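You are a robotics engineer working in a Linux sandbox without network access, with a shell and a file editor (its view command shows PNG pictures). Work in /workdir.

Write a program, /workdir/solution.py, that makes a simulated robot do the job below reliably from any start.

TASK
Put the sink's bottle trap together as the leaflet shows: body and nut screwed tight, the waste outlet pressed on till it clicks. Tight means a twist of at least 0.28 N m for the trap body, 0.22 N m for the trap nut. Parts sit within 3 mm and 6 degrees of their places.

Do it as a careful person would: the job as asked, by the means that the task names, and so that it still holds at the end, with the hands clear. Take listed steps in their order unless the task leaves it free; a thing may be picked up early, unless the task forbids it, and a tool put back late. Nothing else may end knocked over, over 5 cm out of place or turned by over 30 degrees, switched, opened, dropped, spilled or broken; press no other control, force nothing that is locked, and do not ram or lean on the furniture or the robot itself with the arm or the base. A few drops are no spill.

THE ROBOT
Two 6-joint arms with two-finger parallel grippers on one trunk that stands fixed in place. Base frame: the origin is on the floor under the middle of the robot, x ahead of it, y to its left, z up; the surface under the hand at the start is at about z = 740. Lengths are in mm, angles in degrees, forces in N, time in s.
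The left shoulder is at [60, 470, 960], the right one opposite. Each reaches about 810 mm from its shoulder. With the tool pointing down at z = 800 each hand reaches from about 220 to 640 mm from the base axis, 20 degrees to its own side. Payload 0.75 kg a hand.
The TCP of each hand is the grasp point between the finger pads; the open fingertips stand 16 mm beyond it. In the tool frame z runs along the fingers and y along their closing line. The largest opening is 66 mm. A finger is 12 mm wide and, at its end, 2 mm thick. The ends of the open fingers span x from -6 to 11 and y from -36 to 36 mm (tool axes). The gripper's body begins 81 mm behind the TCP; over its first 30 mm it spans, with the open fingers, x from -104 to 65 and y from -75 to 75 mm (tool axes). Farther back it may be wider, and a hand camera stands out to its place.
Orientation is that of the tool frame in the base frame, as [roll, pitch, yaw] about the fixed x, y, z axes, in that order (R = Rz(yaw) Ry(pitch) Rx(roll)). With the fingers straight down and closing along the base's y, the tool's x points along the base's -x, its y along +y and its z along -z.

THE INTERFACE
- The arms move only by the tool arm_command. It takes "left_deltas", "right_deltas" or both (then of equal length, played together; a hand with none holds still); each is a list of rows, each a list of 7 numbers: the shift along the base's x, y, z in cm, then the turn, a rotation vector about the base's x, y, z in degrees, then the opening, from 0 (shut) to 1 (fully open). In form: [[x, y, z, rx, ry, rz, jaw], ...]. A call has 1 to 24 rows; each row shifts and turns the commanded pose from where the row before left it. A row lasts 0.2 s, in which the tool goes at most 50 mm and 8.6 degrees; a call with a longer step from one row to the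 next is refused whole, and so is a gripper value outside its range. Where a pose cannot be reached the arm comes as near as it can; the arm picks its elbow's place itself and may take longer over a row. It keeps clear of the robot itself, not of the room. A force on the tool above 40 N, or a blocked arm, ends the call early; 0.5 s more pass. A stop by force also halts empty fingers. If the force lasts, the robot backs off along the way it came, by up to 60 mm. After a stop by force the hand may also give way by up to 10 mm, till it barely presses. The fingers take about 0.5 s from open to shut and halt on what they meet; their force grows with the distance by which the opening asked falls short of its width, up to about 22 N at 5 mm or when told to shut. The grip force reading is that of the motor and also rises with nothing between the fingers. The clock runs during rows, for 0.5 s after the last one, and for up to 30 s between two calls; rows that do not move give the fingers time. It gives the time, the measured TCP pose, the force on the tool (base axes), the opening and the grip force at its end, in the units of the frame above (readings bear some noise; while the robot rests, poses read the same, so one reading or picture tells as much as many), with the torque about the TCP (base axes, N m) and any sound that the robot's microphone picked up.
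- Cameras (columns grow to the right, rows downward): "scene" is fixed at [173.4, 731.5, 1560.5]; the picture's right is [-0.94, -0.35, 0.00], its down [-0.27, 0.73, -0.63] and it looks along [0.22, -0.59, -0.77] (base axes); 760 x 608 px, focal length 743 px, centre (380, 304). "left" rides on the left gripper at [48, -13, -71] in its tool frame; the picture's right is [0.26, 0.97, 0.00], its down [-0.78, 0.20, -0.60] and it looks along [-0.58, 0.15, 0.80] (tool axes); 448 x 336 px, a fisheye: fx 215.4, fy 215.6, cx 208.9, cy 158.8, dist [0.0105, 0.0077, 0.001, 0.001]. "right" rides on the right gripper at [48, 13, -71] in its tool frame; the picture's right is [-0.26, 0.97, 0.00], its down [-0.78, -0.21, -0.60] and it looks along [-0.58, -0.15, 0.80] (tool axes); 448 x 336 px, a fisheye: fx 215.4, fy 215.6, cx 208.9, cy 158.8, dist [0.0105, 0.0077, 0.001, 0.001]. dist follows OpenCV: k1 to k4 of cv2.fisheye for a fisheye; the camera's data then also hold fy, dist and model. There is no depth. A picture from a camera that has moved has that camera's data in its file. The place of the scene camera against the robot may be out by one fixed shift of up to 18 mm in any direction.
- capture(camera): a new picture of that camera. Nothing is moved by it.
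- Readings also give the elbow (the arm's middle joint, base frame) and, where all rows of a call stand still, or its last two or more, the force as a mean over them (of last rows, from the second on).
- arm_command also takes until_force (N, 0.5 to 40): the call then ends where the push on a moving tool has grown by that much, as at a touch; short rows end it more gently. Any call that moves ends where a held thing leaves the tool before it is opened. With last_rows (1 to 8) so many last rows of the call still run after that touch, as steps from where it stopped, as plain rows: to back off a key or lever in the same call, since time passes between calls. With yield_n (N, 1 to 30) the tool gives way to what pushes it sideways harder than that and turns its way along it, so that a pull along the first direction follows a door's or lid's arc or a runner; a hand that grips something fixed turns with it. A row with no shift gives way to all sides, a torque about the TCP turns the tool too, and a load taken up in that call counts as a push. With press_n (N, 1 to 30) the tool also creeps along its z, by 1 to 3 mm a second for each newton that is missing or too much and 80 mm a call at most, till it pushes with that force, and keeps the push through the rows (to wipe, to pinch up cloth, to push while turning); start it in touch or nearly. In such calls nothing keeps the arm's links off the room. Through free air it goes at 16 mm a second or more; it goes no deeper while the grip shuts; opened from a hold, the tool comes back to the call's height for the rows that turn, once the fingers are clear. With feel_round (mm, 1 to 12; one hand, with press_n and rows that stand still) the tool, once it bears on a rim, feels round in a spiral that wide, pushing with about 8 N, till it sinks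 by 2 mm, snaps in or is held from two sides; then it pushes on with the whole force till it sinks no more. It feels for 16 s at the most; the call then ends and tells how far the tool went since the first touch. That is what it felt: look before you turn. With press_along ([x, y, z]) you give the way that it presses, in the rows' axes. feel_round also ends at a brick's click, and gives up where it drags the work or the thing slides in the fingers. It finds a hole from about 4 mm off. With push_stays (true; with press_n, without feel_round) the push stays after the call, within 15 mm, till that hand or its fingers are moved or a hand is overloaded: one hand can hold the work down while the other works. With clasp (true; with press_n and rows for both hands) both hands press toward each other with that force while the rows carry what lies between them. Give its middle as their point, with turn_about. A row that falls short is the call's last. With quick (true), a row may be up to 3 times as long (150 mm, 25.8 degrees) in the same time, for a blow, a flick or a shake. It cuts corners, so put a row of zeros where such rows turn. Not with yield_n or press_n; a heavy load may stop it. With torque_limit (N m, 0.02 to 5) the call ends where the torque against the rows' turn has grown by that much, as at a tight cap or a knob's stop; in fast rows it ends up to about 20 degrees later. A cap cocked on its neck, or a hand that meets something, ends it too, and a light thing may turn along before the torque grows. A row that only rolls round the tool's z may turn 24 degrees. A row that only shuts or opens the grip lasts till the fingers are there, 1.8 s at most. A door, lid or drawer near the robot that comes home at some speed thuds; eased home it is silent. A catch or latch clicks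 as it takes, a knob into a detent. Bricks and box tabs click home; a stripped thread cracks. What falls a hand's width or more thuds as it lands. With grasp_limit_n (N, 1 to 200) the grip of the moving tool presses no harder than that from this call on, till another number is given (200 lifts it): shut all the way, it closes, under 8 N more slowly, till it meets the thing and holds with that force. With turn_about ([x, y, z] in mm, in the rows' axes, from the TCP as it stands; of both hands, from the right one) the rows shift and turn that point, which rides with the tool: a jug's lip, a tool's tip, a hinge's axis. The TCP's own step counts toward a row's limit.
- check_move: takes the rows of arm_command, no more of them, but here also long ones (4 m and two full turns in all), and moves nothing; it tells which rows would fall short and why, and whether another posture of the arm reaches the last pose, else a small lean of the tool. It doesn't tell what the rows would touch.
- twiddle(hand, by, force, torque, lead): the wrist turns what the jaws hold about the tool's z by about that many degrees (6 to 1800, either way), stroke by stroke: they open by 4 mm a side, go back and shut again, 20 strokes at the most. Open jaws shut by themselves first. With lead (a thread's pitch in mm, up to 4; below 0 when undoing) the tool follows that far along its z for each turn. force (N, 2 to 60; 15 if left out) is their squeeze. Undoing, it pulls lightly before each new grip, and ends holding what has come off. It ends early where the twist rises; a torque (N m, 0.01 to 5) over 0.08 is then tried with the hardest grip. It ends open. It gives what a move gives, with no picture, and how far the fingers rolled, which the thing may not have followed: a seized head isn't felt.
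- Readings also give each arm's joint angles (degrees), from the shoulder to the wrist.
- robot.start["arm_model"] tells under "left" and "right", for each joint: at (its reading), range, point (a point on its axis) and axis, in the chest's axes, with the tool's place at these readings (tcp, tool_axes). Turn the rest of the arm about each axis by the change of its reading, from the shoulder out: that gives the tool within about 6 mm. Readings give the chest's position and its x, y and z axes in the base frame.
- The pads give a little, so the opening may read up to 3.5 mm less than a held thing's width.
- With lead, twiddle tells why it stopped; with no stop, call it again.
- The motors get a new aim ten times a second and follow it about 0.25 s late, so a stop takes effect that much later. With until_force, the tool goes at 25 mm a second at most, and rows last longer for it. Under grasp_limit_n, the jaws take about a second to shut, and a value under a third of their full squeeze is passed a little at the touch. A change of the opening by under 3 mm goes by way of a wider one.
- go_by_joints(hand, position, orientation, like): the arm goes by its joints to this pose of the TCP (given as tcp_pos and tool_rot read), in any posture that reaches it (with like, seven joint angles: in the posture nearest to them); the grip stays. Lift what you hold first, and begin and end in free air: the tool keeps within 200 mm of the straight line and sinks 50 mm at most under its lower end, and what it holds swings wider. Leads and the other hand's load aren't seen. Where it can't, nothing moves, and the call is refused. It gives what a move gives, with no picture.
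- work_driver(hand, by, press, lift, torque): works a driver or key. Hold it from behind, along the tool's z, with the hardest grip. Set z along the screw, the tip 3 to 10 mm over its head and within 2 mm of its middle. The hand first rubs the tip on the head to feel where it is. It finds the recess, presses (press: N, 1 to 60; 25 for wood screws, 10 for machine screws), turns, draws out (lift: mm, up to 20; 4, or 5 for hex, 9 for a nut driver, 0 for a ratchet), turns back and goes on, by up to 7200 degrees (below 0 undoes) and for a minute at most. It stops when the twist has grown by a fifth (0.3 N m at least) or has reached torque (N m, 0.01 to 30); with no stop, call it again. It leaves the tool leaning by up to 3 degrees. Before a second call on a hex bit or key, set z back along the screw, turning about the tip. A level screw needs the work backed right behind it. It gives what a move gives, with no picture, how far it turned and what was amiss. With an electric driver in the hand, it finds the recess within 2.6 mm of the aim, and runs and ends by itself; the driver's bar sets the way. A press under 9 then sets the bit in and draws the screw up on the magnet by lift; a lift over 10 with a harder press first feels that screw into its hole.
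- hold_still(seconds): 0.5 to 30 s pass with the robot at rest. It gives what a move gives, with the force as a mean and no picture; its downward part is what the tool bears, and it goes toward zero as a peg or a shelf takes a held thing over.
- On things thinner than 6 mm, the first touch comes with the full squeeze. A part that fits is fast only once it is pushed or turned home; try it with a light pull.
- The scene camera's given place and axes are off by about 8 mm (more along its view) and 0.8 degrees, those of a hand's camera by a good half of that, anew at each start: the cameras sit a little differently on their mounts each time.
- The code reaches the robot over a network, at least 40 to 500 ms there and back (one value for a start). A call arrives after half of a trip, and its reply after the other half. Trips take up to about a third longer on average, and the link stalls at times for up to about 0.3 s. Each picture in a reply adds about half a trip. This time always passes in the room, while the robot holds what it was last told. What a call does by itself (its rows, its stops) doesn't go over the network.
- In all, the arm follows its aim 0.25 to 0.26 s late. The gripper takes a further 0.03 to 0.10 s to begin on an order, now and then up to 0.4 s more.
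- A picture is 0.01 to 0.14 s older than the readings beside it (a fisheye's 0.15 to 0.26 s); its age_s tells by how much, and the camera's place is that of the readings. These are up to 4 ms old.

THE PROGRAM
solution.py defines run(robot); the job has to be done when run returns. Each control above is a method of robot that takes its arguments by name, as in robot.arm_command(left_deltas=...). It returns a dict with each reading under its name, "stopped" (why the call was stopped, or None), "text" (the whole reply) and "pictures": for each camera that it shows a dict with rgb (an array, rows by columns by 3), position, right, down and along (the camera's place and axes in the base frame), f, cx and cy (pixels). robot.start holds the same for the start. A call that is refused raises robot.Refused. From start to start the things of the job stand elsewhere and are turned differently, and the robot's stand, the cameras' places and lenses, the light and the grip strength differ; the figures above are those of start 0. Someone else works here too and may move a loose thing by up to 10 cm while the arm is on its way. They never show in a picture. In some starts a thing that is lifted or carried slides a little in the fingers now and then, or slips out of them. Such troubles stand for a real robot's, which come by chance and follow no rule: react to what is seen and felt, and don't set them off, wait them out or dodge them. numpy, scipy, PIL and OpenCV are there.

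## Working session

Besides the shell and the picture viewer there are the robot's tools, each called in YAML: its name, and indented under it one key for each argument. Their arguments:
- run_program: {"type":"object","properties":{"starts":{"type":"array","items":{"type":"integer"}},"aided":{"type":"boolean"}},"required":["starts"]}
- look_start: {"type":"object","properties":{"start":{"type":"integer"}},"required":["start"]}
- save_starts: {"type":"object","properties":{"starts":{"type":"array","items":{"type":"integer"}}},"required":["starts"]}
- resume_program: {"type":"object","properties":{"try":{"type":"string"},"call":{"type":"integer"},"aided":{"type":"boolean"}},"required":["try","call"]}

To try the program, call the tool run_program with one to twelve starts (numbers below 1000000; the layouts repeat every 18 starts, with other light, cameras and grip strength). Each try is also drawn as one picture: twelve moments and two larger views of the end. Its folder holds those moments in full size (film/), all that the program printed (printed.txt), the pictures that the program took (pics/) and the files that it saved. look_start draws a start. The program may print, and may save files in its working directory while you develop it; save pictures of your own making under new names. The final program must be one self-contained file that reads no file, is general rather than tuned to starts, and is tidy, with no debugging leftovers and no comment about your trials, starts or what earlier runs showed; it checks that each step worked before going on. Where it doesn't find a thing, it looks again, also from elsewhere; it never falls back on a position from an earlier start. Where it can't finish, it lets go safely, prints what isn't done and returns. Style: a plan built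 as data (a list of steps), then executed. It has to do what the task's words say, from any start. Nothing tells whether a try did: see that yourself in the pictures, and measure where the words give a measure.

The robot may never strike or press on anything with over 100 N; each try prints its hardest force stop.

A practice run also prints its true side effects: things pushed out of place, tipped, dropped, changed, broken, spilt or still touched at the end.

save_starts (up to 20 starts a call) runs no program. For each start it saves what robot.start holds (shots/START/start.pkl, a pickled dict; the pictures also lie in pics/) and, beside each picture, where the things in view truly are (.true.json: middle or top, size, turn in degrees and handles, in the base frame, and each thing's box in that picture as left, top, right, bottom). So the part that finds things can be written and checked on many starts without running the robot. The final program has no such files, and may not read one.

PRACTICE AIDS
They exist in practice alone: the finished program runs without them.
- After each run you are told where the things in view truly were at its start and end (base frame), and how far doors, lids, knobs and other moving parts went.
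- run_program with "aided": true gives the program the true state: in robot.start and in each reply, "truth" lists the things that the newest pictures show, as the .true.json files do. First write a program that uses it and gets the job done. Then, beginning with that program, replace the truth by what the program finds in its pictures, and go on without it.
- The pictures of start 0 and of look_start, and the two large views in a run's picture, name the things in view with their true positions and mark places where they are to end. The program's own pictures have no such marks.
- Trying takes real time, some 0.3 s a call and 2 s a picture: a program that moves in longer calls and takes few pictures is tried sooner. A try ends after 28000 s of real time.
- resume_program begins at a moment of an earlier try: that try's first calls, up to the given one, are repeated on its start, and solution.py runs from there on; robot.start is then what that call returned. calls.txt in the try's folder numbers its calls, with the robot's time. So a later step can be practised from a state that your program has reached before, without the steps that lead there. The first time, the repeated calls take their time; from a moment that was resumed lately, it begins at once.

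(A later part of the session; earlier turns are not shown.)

```bash
cd /workdir && cat src/60_handling.py
```

```text
# ---------------------------------------------------------------- looking, picking up and carrying

# Tool poses (x, y, z, heading, tilt) from which the left hand's camera covers its share of the table.
LOOKOUTS = [(430, 440, 960, -100, -20), (490, 420, 960, -70, -20), (380, 150, 940, -90, 5), (350, 110, 950, -50, 10),
            (310, 50, 960, 90, -25), (410, 100, 950, 100, -25), (450, 260, 960, 30, -15), (340, 230, 950, -20, -20)]
MIRROR_Y = 80
TILTS = (0, 8, 16, 24, 31)
FAR_TILTS = (*TILTS, 40, 50)
LEAST_GAP, GOOD_GAP = 7.0, 25.0
STANDING = 20.0  # The lean up to which a part counts as standing.
ON_PAD = np.array([2.5, 0.0, 11.0])
# height: where on the part's axis it is held; pad: the point of the tool that goes there; width: the part's there;
# bank: how far the hand leans to the side.
Grasp = namedtuple("Grasp", "arm height pad width tilt heading bank", defaults=[0])


def standing_grasp(arm, name, tilt, heading):
    height = PARTS[name].grip + (6 * np.sin(np.radians(tilt)) if name == "washer" else 0)
    return Grasp(arm, height, ON_AXIS if name in ("body", "nut") else TIPS, PARTS[name].width, tilt, heading)


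def holding_pose(grasp, pose):
    """The tool pose that holds a part with this pose."""
    return tool_pose(on_axis(pose, grasp.height), grasp.heading, grasp.tilt, grasp.bank) @ shift(*-grasp.pad)


def opening_for(width):
    return np.clip(width + 18, 45, MAX_OPENING)


def cheapest_first(options):
    """The possible choices among (cost, choice) pairs."""
    return [choice for cost, choice in sorted(options, key=lambda option: option[0]) if cost < np.inf]


def upright(pose, height=0.0):
    """The pose stood upright about the point at this height on its axis."""
    return nudged(pose, np.r_[swing(pose[:3, 2], UP), 0, 0, 0], on_axis(pose, height))


class Handler:
    """Finds parts and moves them about without touching anything else."""

    def __init__(self, robot):
        self.rig = Rig(robot)
        self.bench = None
        self.least_gap, self.tried = LEAST_GAP, []

    def nearest_arm(self, point):
        return min(self.rig.arms, key=lambda arm: arm.reach_to(point))

    def obstacles(self, arm, but=None):
        other_hand = apply(self.rig.other(arm).pose, HAND_POINTS)
        return np.vstack([self.bench.obstacles(but), other_hand]) if self.bench else other_hand

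    def travel(self, arm, goal):
        """Moves through free air to a pose, no higher than the things on the table demand."""
        obstacles = self.obstacles(arm, arm.load)
        load = Thing(arm.load.solids, arm.grip).skin() if arm.load else None
        lowest = TIPS[None] if load is None else load

        def gap(tool):
            return min(clearance(tool, arm.width if arm.load else arm.opening, obstacles, load),
                       apply(tool, lowest)[:, 2].min() - TABLE)

        ends = [(pose, gap(pose)) for pose in (arm.pose, goal)]
        options, least = [], min(arm.pose[2, 3], goal[2, 3])
        if self.bench and norm((goal - arm.pose)[:2, 3]) > 60:
            least = max(least, self.bench.skyline(arm.load) + 15 + goal[2, 3] - apply(goal, lowest)[:, 2].min())
        for level in least + np.arange(0, 300, 20):
            up, down = ([arm.joints_for(arm.within_reach(shift(z=z) @ pose))
                         for z in np.arange(level - pose[2, 3], 3, -60)] for pose, _ in ends)
            corners = np.clip([arm.joints, *up[::-1], *down, arm.joints_for(goal)], JOINT_LOW - 3, JOINT_HIGH + 3)
            path = [q for a, b in zip(corners, corners[1:])
                    for q in np.linspace(a, b, int(np.abs((b - a) / (3, 3, 4, 7, 5, 7)).max()) + 2)[1:]]
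            spare = min(gap(tool) - min(GOOD_GAP, *(g - 4 + 0.25 * norm((tool - pose)[:3, 3]) for pose, g in ends))
                        for tool in (arm.forward(q + arm.offset) for q in path))
            options.append((spare, path))
            if spare >= 0 or level > 1060:
                break
        #D say('  travel', arm.side, goal[:3, 3], 'level %.0f' % level, 'spare %.0f' % max(o[0] for o in options), 'ends %.0f %.0f' % (ends[0][1], ends[1][1]))
        if max(spare for spare, _ in options) < 2.5 - GOOD_GAP:
            raise Failed(f"the {arm.side} hand has no free way")
        arm.follow(best_of(options))

    def park(self, arm):
        rest = tool_pose((300, 380 * np.sign(arm.shoulder[1]), 1000), 0, -15)
        if norm((arm.pose - rest)[:3, 3]) > 25:
            self.travel(arm, rest)
        if arm.adrift:
            arm.restate_aim()

    def look_round(self, arm):
        """Pictures of this arm's share of the table."""
        self.park(self.rig.other(arm))
        arm.opening, views = MAX_OPENING, []
        for x, y, z, heading, tilt in LOOKOUTS:
            side = np.sign(arm.shoulder[1])
            pose = tool_pose((x, MIRROR_Y + side * (y - MIRROR_Y), z), side * heading, tilt)
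            while clearance(pose, MAX_OPENING, self.obstacles(arm)) < GOOD_GAP and pose[2, 3] < 1060:
                pose = arm.within_reach(shift(z=20) @ pose)
            self.travel(arm, pose)
            views.append(self.rig.look(arm))
        self.park(arm)
        return views + [self.rig.look(arm)]

    def look_at(self, point):
        """Pictures of one place, from three sides; near the robot the hand leans in, to see past the trunk."""
        arm, tilt = self.nearest_arm(point), np.interp(point[0], (220, 290), (-25, 0))
        self.park(self.rig.other(arm))
        arm.opening, views = MAX_OPENING, []
        for turned in (-50, 0, 50):
            for height in (120, 170, 270):
                pose = arm.within_reach(tool_pose(point, arm.heading_to(point) + turned, tilt) @ shift(70, 0, -height))
                if clearance(pose, MAX_OPENING, self.obstacles(arm)) >= GOOD_GAP and arm.inverse(pose)[4] > 15:
                    if arm.slack(pose) > 0 and arm.allows([pose]):
                        self.travel(arm, pose)
                        views.append(self.rig.look(arm))
                    break
        return views

    def survey(self):
        """Calibrates the arms on what their cameras show, and maps the table."""
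        views = [view for arm in self.rig.arms for view in self.look_round(arm)]
        seen = plain_sightings(views)
        if any(sum(view.arm is arm for view, _, _ in seen) < 4 for arm in self.rig.arms):
            raise Failed("too few parts are in view")
        calibrate(self.rig.arms, views, seen)
        #D say('offsets', [(a.offset, sum(v.arm is a for v, _, _ in seen)) for a in self.rig.arms])
        self.bench = Bench(views)
        self.bench.find_standing(views)
        for name in SEARCH_ORDER:
            if name not in self.bench.parts:
                self.find_part(name, [views])

    def close_looks(self, name, views):
        """Looks closely at each place where these pictures may show a part; yields (how sure, pose)."""
        bench, tried = self.bench, []
        standing = bench.standing_places(views, name)[:3]
        for place in ([foot for sure, foot in standing if sure > 0.6] + bench.strange_places(views)
                      + [foot for sure, foot in standing if sure > 0.42]):
            if all(norm(place - other) > 20 for other in tried):
                tried.append(place)
                close = self.look_at(place)
                if close:
                    yield recognise(close, name, bench.floor_at(place), bench.things())

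    def find_part(self, name, rounds):
        """Follows up rounds of pictures till a part is seen plainly, and enters it where it was seen best."""
        found = [(0.54, None)]
        for sure, pose in (seen for views in rounds if views for seen in self.close_looks(name, views)):
            found.append((sure, pose))
            if sure > 0.62:
                break
        if best_of(found) is None:
            raise Failed(f"the {name} can't be seen")
        self.bench.parts[name] = Thing(solids_of(name), best_of(found))
        self.bench.lost.pop(name, None)

    def find_again(self, name):
        """Looks for a lost part, first round its last place, then all over the table."""
        def rounds():
            yield self.look_at(self.bench.lost[name])
            yield [view for arm in self.rig.arms for view in self.look_round(arm)]

        self.find_part(name, rounds())

    def check_places(self, views, point, radius):
        """Makes sure that the loose parts round a point still stand where they were seen."""
        for name, thing in list(self.bench.parts.items()):
            foot = np.r_[thing.pose[:2, 3], TABLE]
            #D if norm(foot - point) < radius: say('  place', name, np.round([100 * sighting(view, name, foot)[0] for view in views]), err(name, foot))
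            if norm(foot - point) < radius and all(sighting(view, name, foot)[0] < 0.55 for view in views):
                self.bench.lose(name, foot)
                self.find_again(name)

    def sight_part(self, arm, name, reach, depth):
        """Corrects a loose part's pose from a close picture; tells whether the part was there."""
        view, known = self.rig.look(arm), self.bench.parts[name]
        thing, height = Thing(known.solids, known.pose), PARTS[name].ring[2]
        share = locate(view, thing, height, reach, depth, self.bench.things(known)) * has_colour(view, name, thing)
        #D say('  sight', name, 'moved', on_axis(thing.pose, height) - on_axis(known.pose, height), err(name, thing.pose), 'q %.2f %d' % (share, agreement(view, thing)[1])); pic(name, view, [thing])
        if share > (0.42 if PARTS[name].ring[3] == STEEL else 0.5):
            known.pose = thing.pose
        else:
            self.bench.lose(name, known.pose[:3, 3])
        return name in self.bench.parts

    def effort(self, arm, low, rise, width, obstacles):
        """The cost of bringing the open hand down to a pose, straight for the last rise; inf if it can't be done."""
        high, opening = shift(z=rise) @ low, opening_for(width)
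        q, raised = arm.joints_for(low), arm.joints_for(high)
        if min(arm.slack(low), arm.slack(high)) <= 0 or min(abs(q[4]), np.sign(q[4]) * raised[4]) < 13:
            return np.inf
        between = np.array([(-2, -opening / 2, 0), (8, opening / 2, 16)])
        gap = min(clearance(arm.within_reach(shift(z=z) @ low), opening, obstacles, between) for z in range(0, 160, 25))
        if gap < self.least_gap:
            return np.inf
        repeats = sum(norm((pose - low)[:3, 3]) < 30 and norm(turn_of(inv(pose) @ low)) < 20 for pose in self.tried)
        return (abs(q[5]) / 70 + max(0, GOOD_GAP - gap) ** 2 / 60 + max(0, 42 - raised[2]) / 12 + (q[4] < 0)
                + 0.5 * repeats ** 2)

    def goal_headings(self, name, goal, rise, tilts):
        """For each arm and tilt that can lower the part onto a goal by rise: (cost, heading) of the best way."""
        obstacles = self.bench.obstacles(self.bench.parts[name])
        obstacles, found = obstacles[norm(obstacles[:, :2] - goal[:2], axis=1) > 35], {}
        for arm, tilt in product(self.rig.arms, tilts):
            ways = [standing_grasp(arm, name, tilt, arm.heading_to(goal) + turned) for turned in range(-60, 61, 20)]
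            found[arm, tilt] = min((self.effort(arm, holding_pose(way, shift(*goal)), rise, way.width, obstacles),
                                    way.heading) for way in ways)
        return {key: best for key, best in found.items() if best[0] < np.inf}

    def grasps(self, name, pose, goals):
        """(grasp, heading at the goal) of the ways, best first, to take a part from this pose to one of these goals."""
        bench, foot, options = self.bench, pose[:3, 3], []
        obstacles, clear = bench.obstacles(bench.parts[name]), SHAPES[name][0].height - PARTS[name].grip + 25
        for (arm, tilt), (cost, goal_heading) in goals.items():
            headings = arm.heading_to(foot) + np.arange(-160, 161, 16)
            if name == "seal" and foot[2] > bench.floor_at(foot)[2] + 6:
                sticks = bench.tray_headings[int(bench.tray[cell_of(foot)]) - 1]
                headings = headings[np.abs(wrap(2 * (headings - sticks))) < 50]
            if name == "body":
                headings = headings[np.abs(wrap(headings - bearing(pose[:, 0]))) < 115]
            for grasp in (standing_grasp(arm, name, tilt, heading) for heading in headings):
                low = holding_pose(grasp, pose)
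                askew = max(abs(low[:, 1] @ pose[:, 2]) - 0.05, 0)
                take = self.effort(arm, low, clear, grasp.width, obstacles)
                options.append((take + cost + tilt / 10 + 20 * askew, (grasp, goal_heading)))
        #D say('  grasps', np.round(sorted(o[0] for o in options)[:1], 1))
        return cheapest_first(options)

    def allowed(self, grasp, pose):
        """Whether the robot would let a hand down to this grasp, with some room to spare toward its body."""
        arm, low = grasp.arm, holding_pose(grasp, pose)
        self.park(self.rig.other(arm))
        return arm.allows([arm.within_reach(shift(z=150) @ low), shift(z=40) @ low, low, shift(x=-6) @ low])

    def pick(self, name, grasp):
        """Picks a part up; tells whether it still was where the grasp was planned."""
        arm, thing = grasp.arm, self.bench.parts[name]
        clear = thing.skin()[:, 2].max() - apply(holding_pose(grasp, thing.pose), TIPS)[2]

        def above(gap):
            return shift(z=gap) @ holding_pose(grasp, thing.pose)

        #D say('  grasp', name, arm.side, 'tilt %d heading %.0f bank %d' % grasp[-3:], tr(name))
        self.tried.append(above(0))
        self.park(self.rig.other(arm))
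        arm.opening = MAX_OPENING
        self.travel(arm, above(clear + 25))
        if not self.sight_part(arm, name, 16, 6):
            return False
        arm.opening = opening_for(grasp.width)
        arm.line(above(clear + 8), 8)
        arm.settle(above(clear + 8), within=1.5)
        if not self.sight_part(arm, name, 4, 2):
            return False
        arm.line(above(1), 5)
        arm.settle(above(0))
        arm.set_jaws(0)
        #D say('  shut', name, arm.width, 'miss', (arm.pose - above(0))[:3, 3], 'F', arm.force)
        arm.load, arm.grip, arm.span, arm.origin = thing, inv(arm.pose) @ thing.pose, grasp.width, thing.pose
        arm.grip[1, 3] -= on_axis(arm.grip, grasp.height)[1]
        self.check_hold(arm, name)
        arm.line(above(15), 5)
        self.check_hold(arm, name)
        return True

    @staticmethod
    def check_hold(arm, name):
        if abs(arm.width - arm.span) > 3.5:
            raise Failed(f"the {name} is not in the fingers")

    def fetch(self, name, goal, rise, tilts=TILTS):
        """Gets a part into a hand that can lower it onto the goal by rise; gives that arm and its heading there."""
        for _ in range(8):
            if name in self.bench.lost:
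                self.find_again(name)
            pose, way, moves = self.bench.parts[name].pose, None, self.ways_to_stand_up(name)
            if lean_of(pose) < STANDING or not PARTS[name].waists:
                goals = self.goal_headings(name, goal, rise, tilts)
                ways, moves = self.grasps(name, pose, goals)[:15], self.stopovers(name, goals)
                way = next((way for way in ways if self.allowed(way[0], pose)), None)
            if way and self.pick(name, way[0]):
                self.least_gap = LEAST_GAP
                return way[0].arm, way[1]
            if not way and not self.move_part(name, moves):
                self.make_room(name)
                raise Failed(f"no hand can get at the {name}")
        raise Failed(f"the {name} could not be picked up")

    def move_part(self, name, ways):
        """Tries the first of these ways, (grasp, the part's new pose), that the robot allows; tells if there is one."""
        pose, last = self.bench.parts[name].pose, None
        for grasp, goal in islice(ways, 60):
            if grasp is not last and self.allowed(grasp, pose):
                #D say('  move', name, 'to', goal[:3, 3], 'lean %.0f to %.0f' % (lean_of(pose), lean_of(goal)), 'at', grasp.height)
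                if self.pick(name, grasp):
                    self.set_down(grasp.arm, name, goal)
                return True
            last = grasp
        return False

    def make_room(self, name):
        """Moves a neighbour away from a part; failing that, has the stack moved and puts up with narrower gaps."""
        parts, stack = self.bench.parts, self.bench.stack
        middle = on_axis(parts[name].pose, SHAPES[name][0].middle)[:2]
        for gap, other in sorted((norm(thing.pose[:2, 3] - middle), other) for other, thing in parts.items()):
            if other != name and gap < 140 and lean_of(parts[other].pose) < STANDING:
                spots = [spot for spot in self.handy_spots(other) if norm(spot[:2] - middle) > 180]
                if self.move_part(other, (way for spot in spots for way in self.ways_to_carry(other, spot))):
                    return
        if stack and norm(stack.pose[:2, 3] - middle) < 170:
            stack.in_the_way = True
        self.least_gap /= 2

    def handy_spots(self, name):
        """Free spots for a part; first those that both hands reach well and that are away from the table's edge."""
        spots = self.bench.free_spots(name)
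        reach = np.max([arm.reach_to(spots) for arm in self.rig.arms], 0)
        cost = reach + 500 * (spots[:, 0] < 290) + np.maximum(90 - self.bench.inland(spots), 0)
        return spots[np.argsort(cost)][:400:8]

    def ways_to_carry(self, name, spot):
        """The ways to move a standing part to a spot."""
        pose = self.bench.parts[name].pose
        return [(grasp, nudged(upright(pose), np.r_[0, 0, heading - grasp.heading, spot - pose[:3, 3]], pose[:3, 3]))
                for grasp, heading in self.grasps(name, pose, self.goal_headings(name, spot, 20, FAR_TILTS))[:15]]

    def stopovers(self, name, goals):
        """The ways to move a standing part to a spot from which it can be taken to one of these goals."""
        for spot in self.handy_spots(name):
            ways = self.ways_to_carry(name, spot)
            if ways and self.grasps(name, ways[0][1], goals):
                yield from ways

    def fallen_grasps(self, name, pose, moves):
        """(grasp, change of tilt) of the ways, best first, to take up a part that has fallen into this pose.

        Each move is (the hand's heading from the part's axis, its tilt, the change of its tilt on the way).
        """
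        thing, lean, options = self.bench.parts[name], lean_of(pose), []
        obstacles, skin = self.bench.obstacles(thing), Thing(thing.solids, pose).skin()
        banks = (0, -20, 20) if name != "body" and abs(lean - 90) < 15 else (0,)
        axes = range(0, 360, 30) if lean > 172 else (bearing(pose[:, 2]),)
        for (angle, tilt, change), (height, width), axis, bank in product(moves, PARTS[name].waists, axes, banks):
            grasp = Grasp(None, height, ON_PAD, width, tilt, axis + angle, bank)
            low = holding_pose(grasp, pose)
            held = apply(inv(low), skin) - ON_PAD
            over_floor = min(-(held @ tool[2, :3]).min() for tool in (low, tool_pose(UP, 0, tilt + change)))
            if over_floor > 11 and all(clearance(shift(z=z) @ low, opening_for(width), skin) > 0 for z in (0, 20, 40)):
                options += [(self.effort(arm, low, 60, width, obstacles) + abs(bank) / 5 + 30 / over_floor,
                             (grasp._replace(arm=arm), change)) for arm in self.rig.arms]
        return cheapest_first(options)

    def ways_to_lay(self, name, pose, moves, count):
        """The ways to take a fallen part from this pose to free spots with these moves, up to count for each grasp."""
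        thing, spots = self.bench.parts[name], self.handy_spots(name)
        obstacles = self.bench.obstacles(thing)
        for grasp, change in self.fallen_grasps(name, pose, moves):
            arm, grip, puts = grasp.arm, inv(holding_pose(grasp, pose)) @ pose, []
            for spot, heading in product(spots, range(-180, 180, 30)):
                laid = Thing(thing.solids, tool_pose(spot, arm.heading_to(spot) + heading, grasp.tilt + change) @ grip)
                laid.lay(spot)
                cost = self.effort(arm, laid.pose @ inv(grip), 40, grasp.width, obstacles)
                puts.append((cost + arm.reach_to(spot) / (300 if lean_of(laid.pose) < STANDING else 40), laid.pose))
            for goal in cheapest_first(puts)[:count]:
                yield grasp, goal

    def quarter_turns(self, name, pose):
        """The ways to turn a part that has fallen into this pose upright, or a quarter toward it."""
        lean = lean_of(pose)
        for by in (lean,) if lean < 100 else (lean, 90) if lean < 125 else (90,):
            moves = [(0, tilt, by) for tilt in (-45, -35, -20)] + [(180, tilt, -by) for tilt in (45, 55)]
            yield from self.ways_to_lay(name, pose, moves, 1)

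    def ways_to_stand_up(self, name):
        """The quarter turns for a fallen part, then the ways to lay it where one can be made, then anywhere free."""
        pose, level_moves = self.bench.parts[name].pose, list(product((0, 180), range(-30, 46, 15), (0,)))
        yield from self.quarter_turns(name, pose)
        for grasp, goal in islice(self.ways_to_lay(name, pose, level_moves, 24), 200):
            if any(self.quarter_turns(name, goal)):
                yield grasp, goal
        yield from self.ways_to_lay(name, pose, level_moves, 1)

    def sight_load(self, view):
        """Corrects how the held part sits in the fingers, in which it may have slid or tipped."""
        arm = view.arm
        thing, tips, others = arm.load, arm.pose @ shift(*TIPS), self.bench.things(arm.load)
        found = []
        for angles, slide, step in (((0,), 8, 0.5), (range(-40, 41, 5), 20, 1)):
            shifts = grid((6, step), (1, step), (slide, 2 * step)) @ tips[:3, :3].T
            options = []
            for angle in angles:
                thing.pose = tips @ turn(y=angle) @ shift(*-TIPS) @ arm.grip
                score = search(view, thing, shifts, others) - 0.004 * norm(shifts, axis=1)
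                options.append((score.max(), shift(*shifts[score.argmax()]) @ thing.pose))
            thing.pose = best_of(options)
            fit([view], [thing], [(thing, tips, [1, 3, 3, 1.5, 0.6, 1.5])], others)
            found.append((agreement(view, thing, others)[0] - 0.1 * len(found), thing.pose))
            if found[0][0] > 0.67:
                break
        thing.pose = best_of(found)
        #D d = inv(arm.pose) @ thing.pose @ inv(arm.grip); say('  load', 'change', turn_of(d), apply(d, TIPS) - TIPS, 'q %.2f %d' % agreement(view, thing, others), 'w', arm.width)
        arm.grip = inv(arm.pose) @ thing.pose
        view.around = [Thing(thing.solids, thing.pose)]

    @staticmethod
    def carrying_pose(arm, foot, heading, axis=UP):
        """The tool pose that stands the load at this foot along an axis."""
        to_tool = inv(arm.grip)
        return shift(*foot) @ turn(*swing(UP, axis)) @ turn(z=heading + 90 - bearing(to_tool[:, 1])) @ to_tool

    @staticmethod
    def touch_down(arm, depth):
        """Sinks by about this depth, till the load rests on something."""
        arm.sink(depth + 1)
        for _ in range(6):
            if arm.force[2] > 4.5:
                break
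            arm.sink(2.5)

    def let_go(self, arm, opening, rise):
        arm.ease()
        if arm.load:
            arm.load.pose = arm.pose @ arm.grip
        arm.load = None
        arm.set_jaws(opening)
        self.rise(arm, rise)

    @staticmethod
    def rise(arm, height, step=10):
        if height > 0:
            arm.line(arm.within_reach(shift(z=height) @ arm.pose), step)

    def set_down(self, arm, name, pose):
        """Puts the held part on the table with this pose."""
        thing = arm.load
        self.tried.append(pose @ inv(arm.grip))
        self.travel(arm, arm.within_reach(shift(z=25) @ pose @ inv(arm.grip)))
        self.sight_load(self.rig.look(arm))
        arm.line(arm.swung_up(pose @ inv(arm.grip), arm.grip[:3, 3], 7), 5)
        self.touch_down(arm, 5)
        self.let_go(arm, arm.width + 18, 0)
        thing.pose = shift(*(thing.pose - pose)[:3, 3]) @ pose
        self.rise(arm, thing.skin()[:, 2].max() + 20 - apply(arm.pose, TIPS)[2])
        arm.set_jaws(MAX_OPENING)
        self.sight_part(arm, name, 8, 4)
```

```bash
cd /workdir && cat src/70_assembly.py
```

```text
# ---------------------------------------------------------------- putting the trap together

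SCREWING_REACH = 562.0
CREEP = 7.0  # Allowed for the stack creeping away from the arm that screws.
STROKE, STROKE_LEAD = 320.0, 2.7
SIDE_TILT, SIDE_HEIGHT, SIDE_POINT = 74.0, 33.0, np.array([2.5, 0.0, 7.0])
SIDE_WAY = ((100, 115), (60, 20), (36, 4), (0, 0))


def side_pose(arm, foot, back=0.0, up=0.0):
    """The tool pose that holds the cup from the side, or one on the way there."""
    heading = arm.heading_to(foot)
    point = foot + apply(turn(z=heading), (-back, 0, SIDE_HEIGHT + up))
    return tool_pose(point, heading, SIDE_TILT) @ shift(*-SIDE_POINT)


def lift_for_holder(holder, foot, obstacles):
    """How far the stack has to be lifted off this foot for that hand to get at the cup."""
    for lift in range(26, 135, 12):
        poses = [side_pose(holder, foot + lift * UP, *stage) for stage in SIDE_WAY]
        if all(holder.slack(pose) > 0 and holder.joints_for(pose)[4] < -10
               and clearance(pose, MAX_OPENING, obstacles) > 11 for pose in poses):
            return lift
    return np.inf


def rolled(arm):
    """How far the hand is turned clockwise from facing away from its shoulder."""
    return wrap(arm.heading_to(arm.pose[:3, 3]) + 90 - bearing(arm.pose[:, 1]))


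class Fitter(Handler):
    """The steps of the job. Each can be tried again after clear_hands."""

    holder = None

    def choose_site(self, cup):
        """A level place with room round it where one hand can screw while the other holds."""
        bench, arms = self.bench, self.rig.arms
        spots = bench.level_spots(46)
        reach = np.array([arm.reach_to(spots) for arm in arms])
        near, far = np.sort(reach, 0)
        usable = (spots[:, 0] >= 350) & (near < SCREWING_REACH - 8) & (near > 330) & (far < 760)
        if bench.stack:
            usable &= self.nearest_arm(bench.stack.pose[:3, 3]).reach_to(spots) < SCREWING_REACH
        spots, reach = spots[usable], reach[:, usable]
        cost = np.maximum(reach - 540, 0).sum(0) / 45 + (spots[:, 0] < 365) * 0.5
        cost += np.maximum(90 - bench.inland(spots), 0) / 25
        if "body" in bench.parts:
            cost += 2.0 * (self.nearest_arm(bench.parts["body"].pose[:3, 3]).reach_to(spots) > SCREWING_REACH)
        for thing in bench.things(cup):
            gap = norm(spots[:, None, :2] - thing.skin()[:, :2], axis=2).min(1)
            cost += (np.maximum(100 - gap, 0) / 25) ** 2 + 50 * (gap < 48)
        obstacles, options = bench.obstacles(cup), []
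        for k in np.argsort(cost)[:120:2]:
            options.append((cost[k] + lift_for_holder(arms[reach[:, k].argmax()], spots[k], obstacles) / 30, k))
        if min(options, default=(np.inf,))[0] > 50:
            raise Failed("there is no room on the table to work in")
        #D say('site', spots[min(options)[1]], 'cost %.1f %.1f' % (cost[min(options)[1]], min(options)[0]), 'reach', reach[:, min(options)[1]])
        best = spots[min(options)[1]]
        return best - apply(turn(z=self.nearest_arm(best).heading_to(best)), (CREEP, 0, 0))

    def stand_cup(self):
        """Stands the cup where both hands can work on it."""
        bench = self.bench
        site = self.choose_site(bench.parts.get("cup"))
        arm, heading = self.fetch("cup", site, 20)
        self.set_down(arm, "cup", self.carrying_pose(arm, site, heading) @ arm.grip)
        if "cup" in bench.lost or norm(bench.parts["cup"].pose[:2, 3] - site[:2]) > 15:
            raise Failed("the cup doesn't stand where it was put")
        bench.stack = Stack(bench.parts.pop("cup").pose, site)

    def sight_stack(self, arm, views, reach, depth, turned=False):
        """Corrects the stack's pose, off by up to reach sideways and depth in height, from one more picture."""
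        stack, view = self.bench.stack, self.rig.look(arm)
        if arm.load:
            self.sight_load(view)
        before = stack.pose
        if not views:
            stack.pose = upright(stack.pose, stack.top)
            locate(view, stack, stack.top, reach, depth)
            stack.pose = upright(stack.pose, stack.top)
        else:
            shifts = grid((reach, 0.8), (reach, 0.8), (depth, 2))
            score = search(view, stack, shifts) - 0.001 * norm(shifts, axis=1)
            stack.pose = shift(*shifts[score.argmax()]) @ stack.pose
        if turned and "body" in stack.seats:
            find_spout([*views, view], stack)
        fit([*views, view], [stack],
            [(stack, stack.pose @ shift(z=stack.top), [0.4, 0.4, 4, 3, 3, min(depth, 1)])]
            + [(earlier, earlier.pose, [0.08, 0.08, 0.1, 0.15, 0.15, 0.15]) for earlier in views])
        views.append(view)
        #D say('  stack moved', on_axis(stack.pose, stack.top) - on_axis(before, stack.top), err('cup', stack.pose), 'q', *['%.2f/%d' % agreement(v, stack) for v in views], *(['rel', self.offset_of_load(arm), rel(self, arm)] if arm.load else [])); pic('stack', view, [stack, *view.around])
        stack.astray = len(views) == 1 and agreement(view, stack)[0] < 0.43
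        if stack.astray:
            stack.pose = before
            raise Failed("the stack is not where it was")

    def find_stack(self):
        """Looks for the stack round its last place."""
        stack = self.bench.stack
        last = self.bench.floor_at(stack.pose[:3, 3])
        stack.pose = shift(*last)
        shifts, score = grid((130, 2), (130, 2), (0, 1)), np.zeros((131, 131))
        for view in self.look_at(last + stack.top * UP):
            score += cv2.dilate(search(view, stack, shifts, span=2).reshape(score.shape), np.ones((3, 3)))
        stack.pose = shift(*self.bench.floor_at(last + shifts[score.argmax()]))
        #D say('  stack found', stack.pose[:3, 3], score.max(), err('cup', stack.pose))
        self.inspect_stack()
        stack.in_the_way |= norm(stack.pose[:2, 3] - last[:2]) > 25

    def move_stack(self):
        """Carries the stack to a place with more room."""
        stack = self.bench.stack
        stack.in_the_way = False
        site, name = self.choose_site(stack), max(stack.fastened, key=stack.seats.get)
        arm, _ = self.inspect_stack()
        self.lift_stack(arm, name, PARTS[name].grip, 20)
        self.travel(arm, self.carrying_pose(arm, site + 20 * UP, arm.heading_to(site)))
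        stack.site = site
        self.check_hold(arm, name)
        self.lower_stack(arm)

    def get_ready(self):
        """Sees to a stack that has gone astray or stands in the way."""
        stack = self.bench and self.bench.stack
        if stack and stack.astray:
            self.find_stack()
        if stack and stack.in_the_way:
            self.move_stack()

    def inspect_stack(self):
        """Brings the hand that screws over the stack and looks at it from all sides; gives that arm and its views."""
        stack, views = self.bench.stack, []
        arm = self.nearest_arm(stack.pose[:3, 3])
        self.park(self.rig.other(arm))
        arm.opening = MAX_OPENING
        for roll in (120, 0, -120):
            self.travel(arm, arm.within_reach(self.axis_pose(arm, stack.top + 14, roll)))
            self.sight_stack(arm, views, 2 if views else 14, 1 if views else 6, turned=True)
        return arm, views

    def offset_of_load(self, arm):
        """Where the load's foot is from the stack's foot, with z along the stack."""
        stack = self.bench.stack
        return apply(turn(*swing(stack.pose[:3, 2], UP)), (arm.pose @ arm.grip - stack.pose)[:3, 3])

    def sits(self, name, views):
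        """Whether one of these pictures bears out the part at its seat, and the stack better with it than without."""
        stack, bare = self.bench.stack, copy(self.bench.stack)
        bare.seat(name, None)
        evidence = [agreement(view, stack.part(name), [stack])[0]
                    + 2 * (agreement(view, stack)[0] - agreement(view, bare)[0]) for view in views]
        #D say('  sits', name, *['%.2f' % s for s in evidence], tr(name, 'cup'))
        return max(evidence) > (0.42 if PARTS[name].ring[3] == STEEL else 0.6)

    def fell_on(self, name, seat):
        """Whether a part that was lost near the stack has come to rest at its seat."""
        stack = self.bench.stack
        if name in self.bench.lost and norm(self.bench.lost[name] - stack.pose[:3, 3]) < 30:
            stack.seat(name, seat)
            try:
                if self.sits(name, self.inspect_stack()[1]):
                    del self.bench.lost[name]
            finally:
                stack.seat(name, None if name in self.bench.lost else seat)
        return name in stack.seats

    def put_on(self, name, rim, seat, tilts=TILTS):
        """Fetches a part, leads its foot past a rim and lowers it onto its seat; gives the arm, still holding."""
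        stack = self.bench.stack
        arm, heading = self.fetch(name, on_axis(stack.pose, seat), stack.top - seat + 22, tilts)
        views, drift = [], np.zeros(3)

        def at(height):
            return self.carrying_pose(arm, on_axis(stack.pose, height) - drift, heading, stack.pose[:3, 2])

        def height():
            return self.offset_of_load(arm)[2]

        ahead = apply(turn(z=heading), (PARTS[name].ahead, 0, 0))
        self.travel(arm, arm.within_reach(shift(*ahead) @ at(stack.top + 24)))
        self.check_hold(arm, name)
        self.sight_stack(arm, views, 14, 6)
        if rim < stack.top - 5:
            arm.line(at(stack.top + 10), 8)
            self.sight_stack(arm, views, 2, 1)
            arm.settle(at(stack.top + 8), arm.grip[:3, 3], 1.5)
        for _ in range(8):
            arm.line(arm.swung_up(at(rim - 1), arm.grip[:3, 3], 14), 6)
            self.sight_stack(arm, views, 2 if views else 8, 1)
            arm.sink(height() - rim - 6)
            arm.settle(at(rim - 1), arm.grip[:3, 3], 1.0, gap=5)
            self.sight_stack(arm, views, 0, 1)
            arm.settle(at(rim - 1), arm.grip[:3, 3], 0.6, gap=5)
            #D say('  hover', self.offset_of_load(arm))
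            arm.sink(height() - rim + 6)
            #D say('  entered', self.offset_of_load(arm), 'rim', rim, 'F', arm.force)
            if height() < max(rim - 3.5, seat + 4):
                break
            if arm.force[2] < 6:
                arm.sink(3)
            #D say('  AGAIN', self.offset_of_load(arm), 'F', arm.force); pic('again', self.rig.look(arm), [stack])
            if height() < rim - 3.5:
                break
            views, drift = [], np.clip(0.25 * self.offset_of_load(arm), -0.7, 0.7) * (1, 1, 0)
        else:
            raise Failed(f"the {name} doesn't go on")
        if height() > seat + 14:
            arm.line(at(seat + 9), 4, learn=False)
            #D say('  down', self.offset_of_load(arm), 'F', arm.force)
        for _ in range(3):
            if height() > seat + 3:
                arm.settle(at(seat), arm.grip[:3, 3], 1.5, gap=height() - seat)
            self.touch_down(arm, min(height() - seat, 10))
            #D say('  seated', self.offset_of_load(arm), 'F', arm.force, tr(name, 'cup'))
            if height() < seat + 4:
                stack.seat(name, seat)
                del self.bench.parts[name]
                arm.load = None
                return arm
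        raise Failed(f"the {name} doesn't go down to its seat")

    def leave_stack(self, arm, name):
        """Lets go of a part on the stack and looks whether it stays at its seat."""
        stack, views = self.bench.stack, []
        self.let_go(arm, PARTS[name].width + 16, self.depth_in_stack(arm))
        arm.set_jaws(MAX_OPENING)
        self.sight_stack(arm, views, 10, 0.5)
        if not self.sits(name, views):
            stack.seat(name, None)
            self.bench.lose(name, stack.pose[:3, 3])
            raise Failed(f"the {name} is not seen at its seat")

    def depth_in_stack(self, arm):
        """How far the hand has to rise for its fingers and its load to be clear of the stack."""
        stack = self.bench.stack
        lowest = min([apply(arm.pose, TIPS)] + ([(arm.pose @ arm.grip)[:3, 3]] if arm.load else []), key=lambda p: p[2])
        if stack is None or norm(lowest[:2] - stack.pose[:2, 3]) > 70:
            return 0.0
        return max(on_axis(stack.pose, stack.top + 14)[2] - lowest[2], 0)

    def insert(self, name, rim, seat):
        """Lays a loose part on the stack."""
        if not self.fell_on(name, seat):
            self.leave_stack(self.put_on(name, rim, seat), name)

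    def press_on(self, name, rim, rest, seat):
        """Sets a part on the stack and presses it, harder and harder, till it clicks."""
        stack = self.bench.stack
        self.rig.clicked &= name not in self.bench.parts
        arm = self.take_over(name) if self.fell_on(name, rest) else self.put_on(name, rim, rest)
        for force in (8, 12, 17, 24):
            arm.press(force)
            #D say('  pressed', force, self.rig.clicked, arm.force, tr(name, 'pipe', 'cup'))
            if self.rig.clicked:
                stack.seat(name, seat)
                stack.fastened.add(name)
                return self.leave_stack(arm, name)
        raise Failed(f"the {name} doesn't click")

    def axis_pose(self, arm, height, roll, point=ON_AXIS):
        """The tool along the stack's axis with a point of its fingers at this height and the wrist rolled that far."""
        stack = self.bench.stack
        return (shift(*on_axis(stack.pose, height)) @ turn(*swing(UP, stack.pose[:3, 2]))
                @ tool_pose((0, 0, 0), arm.heading_to(stack.pose[:3, 3]) - roll) @ shift(*-point))

    def grip_from_above(self, arm, name, height, point=ON_AXIS):
        """Grips a part of the stack this high over its own foot."""
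        height += self.bench.stack.seats[name]
        arm.line(self.axis_pose(arm, height + 0.5, rolled(arm), point), 6)
        arm.settle(self.axis_pose(arm, height, rolled(arm), point), point, 1.1)
        arm.set_jaws(0)
        #D say('  gripped', name, arm.width, 'miss', apply(inv(arm.pose), on_axis(self.bench.stack.pose, height)) - point)
        if arm.width < PARTS[name].width - 3.5:
            raise Failed(f"the {name} is not in the fingers")

    def take_over(self, name):
        """Grips a part of the stack along its axis; gives the arm."""
        arm, _ = self.inspect_stack()
        arm.roll(-STROKE / 2 - rolled(arm))
        self.grip_from_above(arm, name, PARTS[name].grip)
        return arm

    def screw_on(self, name, rim, rest, seat, tilts):
        """Sets a part on its thread and turns it down."""
        arm = None if self.fell_on(name, rest) else self.put_on(name, rim, rest, tilts)
        if arm and arm.pose[2, 2] > -0.997:
            self.leave_stack(arm, name)
            arm = None
        self.run_down(arm or self.take_over(name), name, seat)

    def run_down(self, arm, name, seat):
        """Turns the gripped part, stroke by stroke, till it sinks no more; pressing keeps the cup from turning."""
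        stack = self.bench.stack
        for stroke in range(9):
            if stroke:
                self.grip_from_above(arm, name, PARTS[name].grip)
            arm.press(14)
            before = arm.pose[2, 3]
            arm.roll(STROKE / 2 - rolled(arm))
            drop = np.clip(before - arm.pose[2, 3], 0, STROKE_LEAD)
            #D say('  stroke drop %.1f' % (before - arm.pose[2, 3]), 'F', arm.force, 'Mz', arm.moment[2], 'w', arm.width, tr(name, 'cup'))
            stack.seat(name, max(seat, stack.seats[name] - drop))
            self.let_go(arm, MAX_OPENING, 0)
            stack.pose = shift(*(apply(arm.pose, ON_AXIS) - stack.pose[:3, 3])[:2]) @ upright(stack.pose)
            if drop < 1.5 and stack.seats[name] < seat + (2.5 if stroke > 4 else 0.5):
                stack.seat(name, seat)
                stack.fastened.add(name)
                return self.rise(arm, self.depth_in_stack(arm))
            arm.roll(-STROKE / 2 - rolled(arm))
            self.sight_stack(arm, [], 4, 0.3, turned=True)
        raise Failed(f"the {name} doesn't run down its thread")

    def lift_stack(self, arm, name, height, lift):
        """Lifts the stack by a fastened part, with the fingers clear of the spout."""
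        stack = self.bench.stack
        facing = arm.heading_to(stack.pose[:3, 3]) + 180
        arm.roll(np.clip(wrap(facing - bearing(stack.pose[:, 0])), -168, 168) - rolled(arm))
        self.sight_stack(arm, [], 2, 0.5)
        self.grip_from_above(arm, name, height, TIPS)
        arm.load, arm.grip, arm.span = stack, inv(arm.pose) @ stack.pose, arm.width
        self.rise(arm, lift, 6)
        self.check_hold(arm, name)

    def lower_stack(self, arm):
        """Stands the lifted stack on its site; if it has slipped to a narrower part, looks how low it hangs."""
        stack = self.bench.stack
        if abs(arm.width - arm.span) > 3.5:
            stack.pose = arm.pose @ arm.grip @ shift(z=-30)
            locate(self.rig.look(arm), stack, stack.top, 5, 30)
            #D say('  slid', (stack.pose - arm.pose @ arm.grip)[:3, 3], tr('cup', 'nut', 'pipe'), stack.pose[:3, 3]); pic('slid', self.rig.look(arm), [stack])
            arm.grip, arm.span = inv(arm.pose) @ stack.pose, arm.width
        for height in (18, 6):
            arm.line(shift(*stack.site + height * UP - (arm.pose @ arm.grip)[:3, 3]) @ arm.pose, 5)
        self.touch_down(arm, 5)
        self.let_go(arm, MAX_OPENING, stack.top + 14 - apply(inv(arm.grip), TIPS)[2])
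        self.sight_stack(arm, [], 8, 6)

    def tighten(self, name, height, twist):
        """Lifts the stack by a screwed part and twists that against the other hand, which holds the cup."""
        stack = self.bench.stack
        if self.rig.cracked:
            raise Failed("a thread is stripped")
        if name not in stack.fastened:
            self.run_down(self.take_over(name), name, stack.seats[name])
        arm, views = self.inspect_stack()
        holder, foot = self.rig.other(arm), stack.pose[:3, 3].copy()
        self.check_places(views, side_pose(holder, foot, 100)[:3, 3], 200)
        lift = lift_for_holder(holder, self.bench.floor_at(foot), self.bench.obstacles(stack))
        #D say('  lift', lift, 'spout', err('body', stack.pose @ shift(z=56)))
        if lift == np.inf:
            stack.in_the_way = True
            raise Failed("there is no room to hold the cup")
        self.park(holder)
        self.travel(arm, self.axis_pose(arm, stack.top + 14, -120))
        self.lift_stack(arm, name, height, lift)
        arm.roll(wrap(arm.heading_to(foot) + 180 - holder.heading_to(foot)) - 20 - rolled(arm))
        arm.roll(8)
        friction = arm.moment[2]
        stack.pose = arm.pose @ arm.grip
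        self.hold_cup(holder)
        reached = self.twist(arm, friction, twist + 0.13)
        #D self.rig.look(holder); say('  twisted %.2f' % reached, tr(name, 'body', 'cup'))
        self.release_cup()
        self.lower_stack(arm)
        if reached < twist / 2:
            stack.fastened.remove(name)
        if reached < twist + 0.03 or self.rig.cracked:
            raise Failed(f"the {name} is not tight")
        print(f"The {name} is tightened with {reached:.2f} N m.")

    @staticmethod
    def twist(arm, friction, goal):
        """Twists up to a torque, or till the fingers slip; gives the greatest torque beyond the wrist's friction."""
        torques, width = [], arm.width
        for _ in range(25):
            firm_steps = sum(torque > goal / 2 for torque in torques)
            arm.roll(min(1.3 + 0.5 * firm_steps, 3.8) if firm_steps else 2.5)
            torques.append(arm.moment[2] - friction)
            #D h = arm.rig.other(arm); say('   twist Mz %.2f fr %.2f lag %.2f' % (arm.moment[2], friction, arm.aim[5] - arm.joints[5]), 'holder', h.moment[2], arm.width, h.width)
            slipping = max(torques) > goal / 2 and np.argmax(torques) < len(torques) - 5
            if torques[-1] >= goal or slipping or arm.width < width - 0.8:
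                break
        arm.ease()
        return max(torques)

    def hold_cup(self, arm):
        stack, views = self.bench.stack, []
        arm.opening, arm.span = MAX_OPENING, PARTS["cup"].width
        self.travel(arm, side_pose(arm, stack.pose[:3, 3], *SIDE_WAY[0]))
        self.holder = arm
        for stage in SIDE_WAY[1:-1]:
            arm.line(side_pose(arm, stack.pose[:3, 3], *stage), 12)
            self.check_hold(self.rig.other(arm), "stack")
            self.sight_stack(arm, views, 3 if views else 14, 2 if views else 14)
        arm.settle(side_pose(arm, stack.pose[:3, 3], *SIDE_WAY[-2]), SIDE_POINT, 1.5)
        arm.line(side_pose(arm, stack.pose[:3, 3]), 6)
        arm.settle(side_pose(arm, stack.pose[:3, 3]), SIDE_POINT, 1.2)
        arm.set_jaws(0)
        #D say('  holder', arm.width, arm.force)
        self.check_hold(arm, "cup")

    def release_cup(self):
        arm, foot = self.holder, self.bench.stack.pose[:3, 3]
        self.let_go(arm, MAX_OPENING, 0)
        for stage in SIDE_WAY[1::-1]:
            arm.line(side_pose(arm, foot, *stage), 10)
        self.holder = None
        self.park(arm)

    def clear_hands(self):
        """Gets both hands empty and out of the way, whatever they were at."""
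        if self.holder:
            self.release_cup()
        for arm in sorted(self.rig.arms, key=lambda arm: arm.pose[2, 3]):
            if arm.load:
                self.put_back(arm)
            else:
                self.let_go(arm, max(arm.opening, arm.width + 16), self.depth_in_stack(arm) if self.bench else 0)
            self.park(arm)

    def put_back(self, arm):
        """Puts the load back where it was taken from, or notes where the hand lost it."""
        bench, held, tips = self.bench, 5 < arm.width < MAX_OPENING - 3, apply(arm.pose, TIPS)
        name = next((name for name, thing in bench.parts.items() if thing is arm.load), None)
        if not name and held:
            self.lower_stack(arm)
        elif not name:
            bench.stack.astray = True
            self.let_go(arm, MAX_OPENING, bench.stack.top + 14 - apply(inv(arm.grip), TIPS)[2])
            bench.stack.pose = upright(bench.stack.pose)
        elif held:
            self.rise(arm, self.depth_in_stack(arm), 5)
            self.set_down(arm, name, arm.origin)
        else:
            depth, arm.load = self.depth_in_stack(arm), None
            bench.lose(name, tips)
            self.let_go(arm, MAX_OPENING, depth)
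```

```bash
cd /workdir && cat src/55_bench.py; cat dev/sol_full.py; cat dev/main.py | head -120
```

```text
# ---------------------------------------------------------------- what stands on the table

TRAYS = ((250, 190), (250, 170))
LEAFLET_HEIGHT, LEAFLET_SLOPE = 270.0, 2.8
ROBOT_FRONT = np.array(list(product((60, 115, 168), range(-560, 561, 20), (790, 815, 838))))
SEARCH_ORDER = ("seal", "nut", "cup", "pipe", "body", "washer", "outlet", "sieve")


def disc(size):
    return cv2.getStructuringElement(cv2.MORPH_ELLIPSE, (int(size / CELL) | 1,) * 2)


def cell_of(point):
    cell = np.round((point[:2] - FLOOR[0, 0, :2]) / CELL).astype(int)
    return tuple(np.clip(cell, 0, np.subtract(FLOOR.shape[:2], 1)))


def ground_shares(views):
    """For each cell of the floor, the shares of the pictures that show it as wood and as tray."""
    warmth = np.array([from_above(view, view.warmth, TRAY_RIM / 2) for view in views])
    shown = np.maximum(np.isfinite(warmth).sum(0), 1)
    return (warmth > WOOD).sum(0) / shown, (warmth < BLUE).sum(0) / shown


def find_tray(blue):
    """The corners (column, row) of the tray-sized rectangle that is most blue inside and least so outside."""
    found = []
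    for size, angle in product(TRAYS, range(0, 180, 2)):
        pattern = np.zeros((151, 151), np.float32)
        for border, value in ((24, -1), (0, 1), (-24, 0.1)):
            box = cv2.boxPoints(((75, 75), tuple(np.add(size, border) / CELL), angle))
            cv2.fillConvexPoly(pattern, np.int32(np.round(box)), value)
        _, score, _, middle = cv2.minMaxLoc(cv2.filter2D(np.float32(blue), -1, pattern, borderType=cv2.BORDER_CONSTANT))
        found.append((score / pattern.clip(0).sum(), (middle, tuple(np.divide(size, CELL)), angle)))
    return cv2.boxPoints(max(found)[1])


class Stack(Thing):
    """The cup with the parts that are on it so far."""

    def __init__(self, pose, site):
        super().__init__([], pose)
        self.site, self.seats, self.fastened = site, {}, {"cup"}
        self.astray = self.in_the_way = False
        self.seat("cup", 0.0)

    def seat(self, name, height):
        """Enters a part at this height; None takes it out."""
        self.seats = {part: z for part, z in {**self.seats, name: height}.items() if z is not None}
        self.solids = [pair for part, z in self.seats.items() for pair in solids_of(part, shift(z=z))]

    def part(self, name):
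        return Thing(solids_of(name), self.pose @ shift(z=self.seats[name]))

    @property
    def top(self):
        return max(z + SHAPES[part][0].height for part, z in self.seats.items())


class Bench:
    """The table with its trays, the leaflet, the loose parts and the stack."""

    def __init__(self, views):
        self.parts, self.lost, self.stack = {}, {}, None
        wood, blue = ground_shares(views)
        self.tray = np.zeros(wood.shape, np.uint8)
        self.tray_headings, rims = [], []
        for _ in TRAYS:
            box = find_tray((blue - wood) * (self.tray == 0))
            cv2.fillConvexPoly(self.tray, np.int32(np.round(box)), len(self.tray_headings) + 1)
            corners = np.c_[box[:, ::-1] * CELL, np.full(4, TRAY_RIM)] + FLOOR[0, 0]
            sides = np.roll(corners, -1, 0) - corners
            self.tray_headings.append(bearing(min(sides, key=norm)))
            rims += [np.linspace(corner, corner + side, 30) for corner, side in zip(corners, sides)]
        bare = cv2.morphologyEx(np.uint8((wood > 0.25) | (self.tray > 0)), cv2.MORPH_OPEN, disc(15))
        self.table = cv2.morphologyEx(np.pad(bare, 50), cv2.MORPH_CLOSE, np.ones((41, 41)))[50:-50, 50:-50]
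        behind = (self.table == 0) & (FLOOR[..., 0] > 450)
        height = cv2.dilate(np.cumsum(behind, 0) * CELL * LEAFLET_SLOPE, np.ones((1, 15)))[::2, ::8]
        leaflet = (FLOOR[::2, ::8] + height[..., None] * UP)[(height > 0) & (height < LEAFLET_HEIGHT)]
        self.fixtures = np.vstack([ROBOT_FRONT, leaflet, *rims])

    def floor_at(self, point):
        return np.r_[point[:2], TABLE + TRAY_FLOOR * (self.tray[cell_of(point)] > 0)]

    def level_spots(self, radius):
        """Points of the table and of the trays' floors that are level this far round."""
        level = (cv2.erode(np.uint8(self.tray > 0), disc(2 * radius + 12))
                 | cv2.erode(self.table & (self.tray == 0), disc(2 * radius)))
        return np.array([self.floor_at(point) for point in FLOOR[::4, ::4][level[::4, ::4] > 0]])

    def inland(self, points):
        """How far these points are from the table's edge."""
        distance = cv2.distanceTransform(self.table, cv2.DIST_L2, 5) * CELL
        return np.array([distance[cell_of(point)] for point in points])

    def things(self, but=None):
        return [thing for thing in (*self.parts.values(), self.stack) if thing not in (None, but)]

    def obstacles(self, but=None):
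        return np.vstack([self.fixtures] + [thing.skin() for thing in self.things(but)])

    def skyline(self, but=None):
        """The height that clears the loose parts wherever someone may have put them."""
        return max([TABLE + TRAY_RIM] + [thing.skin()[:, 2].max() for thing in self.parts.values() if thing is not but])

    def lose(self, name, near):
        """Notes that a part's place is no longer known."""
        self.parts.pop(name, None)
        self.lost[name] = self.floor_at(near)

    def free_spots(self, name):
        """Level points where this part can stand well away from the others."""
        spots = self.level_spots(SHAPES[name][0].radius + 8)
        for thing in self.things(self.parts[name]):
            spots = spots[norm(spots[:, None, :2] - thing.skin()[::3, :2], axis=2).min(1) > 75]
        return spots

    def vacant(self):
        """The cells of the table on which no known thing stands."""
        gaps = [norm(FLOOR[..., :2] - thing.pose[:2, 3], axis=2) for thing in self.things()]
        return self.table * (np.min(gaps, 0, initial=np.inf) > 35)

    def standing_places(self, views, name):
        """(how sure, foot) of the places where the pictures may show the part standing, the surest first."""
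        solid = 1.0 if name in ("seal", "washer") else 1.15 - cv2.blur(sum(ground_shares(views)), (13, 13))
        return sorted(candidates(views, name, self.vacant() * solid), key=lambda candidate: -candidate[0])

    def strange_places(self, views):
        """The places where all pictures show something that is neither table nor tray nor a known thing."""
        views = [copy(view) for view in views]
        top = FLOOR[cv2.erode(self.table, disc(20)) > 0]
        for view in views:
            ground = np.zeros_like(view.clear)
            for pixel in view.pixels(top[unit(top - view.pose[:3, 3])[:, 2] < -0.4][::3]):
                cv2.circle(ground, np.int32(pixel), 4, 1, -1)
            view.clear = view.clear & ground
            for thing in self.things():
                view.hide(thing.skin()[::5])
        warmth = np.array([from_above(view, view.warmth, 20) for view in views])
        strange = np.nansum(np.exp(-(10 * warmth) ** 2), 0) / (np.isfinite(warmth).sum(0) + 0.5)
        here, about = (cv2.GaussianBlur(self.vacant() * strange ** 2, (0, 0), size / CELL) for size in (12, 40))
        aims = [on_axis(view.pose, (TABLE - view.pose[2, 3]) / view.pose[2, 2]) for view in views]
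        score = (here - about) / (1 + (np.min([norm(FLOOR - aim, axis=2) for aim in aims], 0) / 170) ** 2)
        #D say('  strange', [(p[:2], round(score[cell_of(p)], 2)) for p in best_cells(score, 4)]); cv2.imwrite('strange%d.png' % S['calls'], np.uint8(np.dstack([score, strange, self.table * 0.3])[::-1, ::-1] * 255))
        return list(best_cells(score - 0.05, 3))

    def find_standing(self, views):
        """Enters the parts that the pictures plainly show standing."""
        for name in SEARCH_ORDER:
            for sure, foot in self.standing_places(views, name)[:1]:
                #D say('  find', name, '%.2f' % sure, foot, err(name, foot))
                if sure > 0.64:
                    foot = foot + STICKS * UP if name == "seal" else self.floor_at(foot)
                    self.parts[name] = Thing(solids_of(name), shift(*foot))
        if "body" in self.parts:
            body = self.parts["body"]
            find_spout(sorted(views, key=lambda view: norm(on_axis(view.pose, 200) - body.pose[:3, 3]))[:6], body)
import sys; sys.path.insert(0,'/workdir/dev')
from main import *
def run(robot): main(robot)
from hooks import *
import traceback
sol.print=lambda *a:None
def main(robot,state=None,last=99,first=None,prep=None):
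    robot=Spy(robot)
    if state:
        job,s=pickle.load(open(f'/workdir/runs/{state[0]}/state_{state[1]}.pkl','rb')); S.update(s); job.rig.robot=robot; first=S['step'] if first is None else first
        if job.bench:
            if job.bench.stack: job.bench.stack.seat('cup',0.0)
            for n,t in job.bench.parts.items(): t.solids=solids_of(n)
    else: job=Fitter(robot); pickle.dump(robot.start,open('start.pkl','wb'))
    try:
        if prep: prep(job)
        if state and str(state[1])[0]=='c': sol.clear_hands(job)
        for k,step in list(enumerate(PLAN))[first:last]:
            S['step']=k; say(f'=== {k} {step.title} t={S["t"]:.0f} cpu={time.process_time():.0f}'); save(job,k)
            if not sol.carry_out(job,step): say('GAVE UP'); print('gave up at',k); return
        sol.clear_hands(job)
    except Exception: say('CRASH',traceback.format_exc()[-700:]); print('crashed'); return
    say(f'=== END t={S["t"]:.0f} cpu={time.process_time():.0f}')
```

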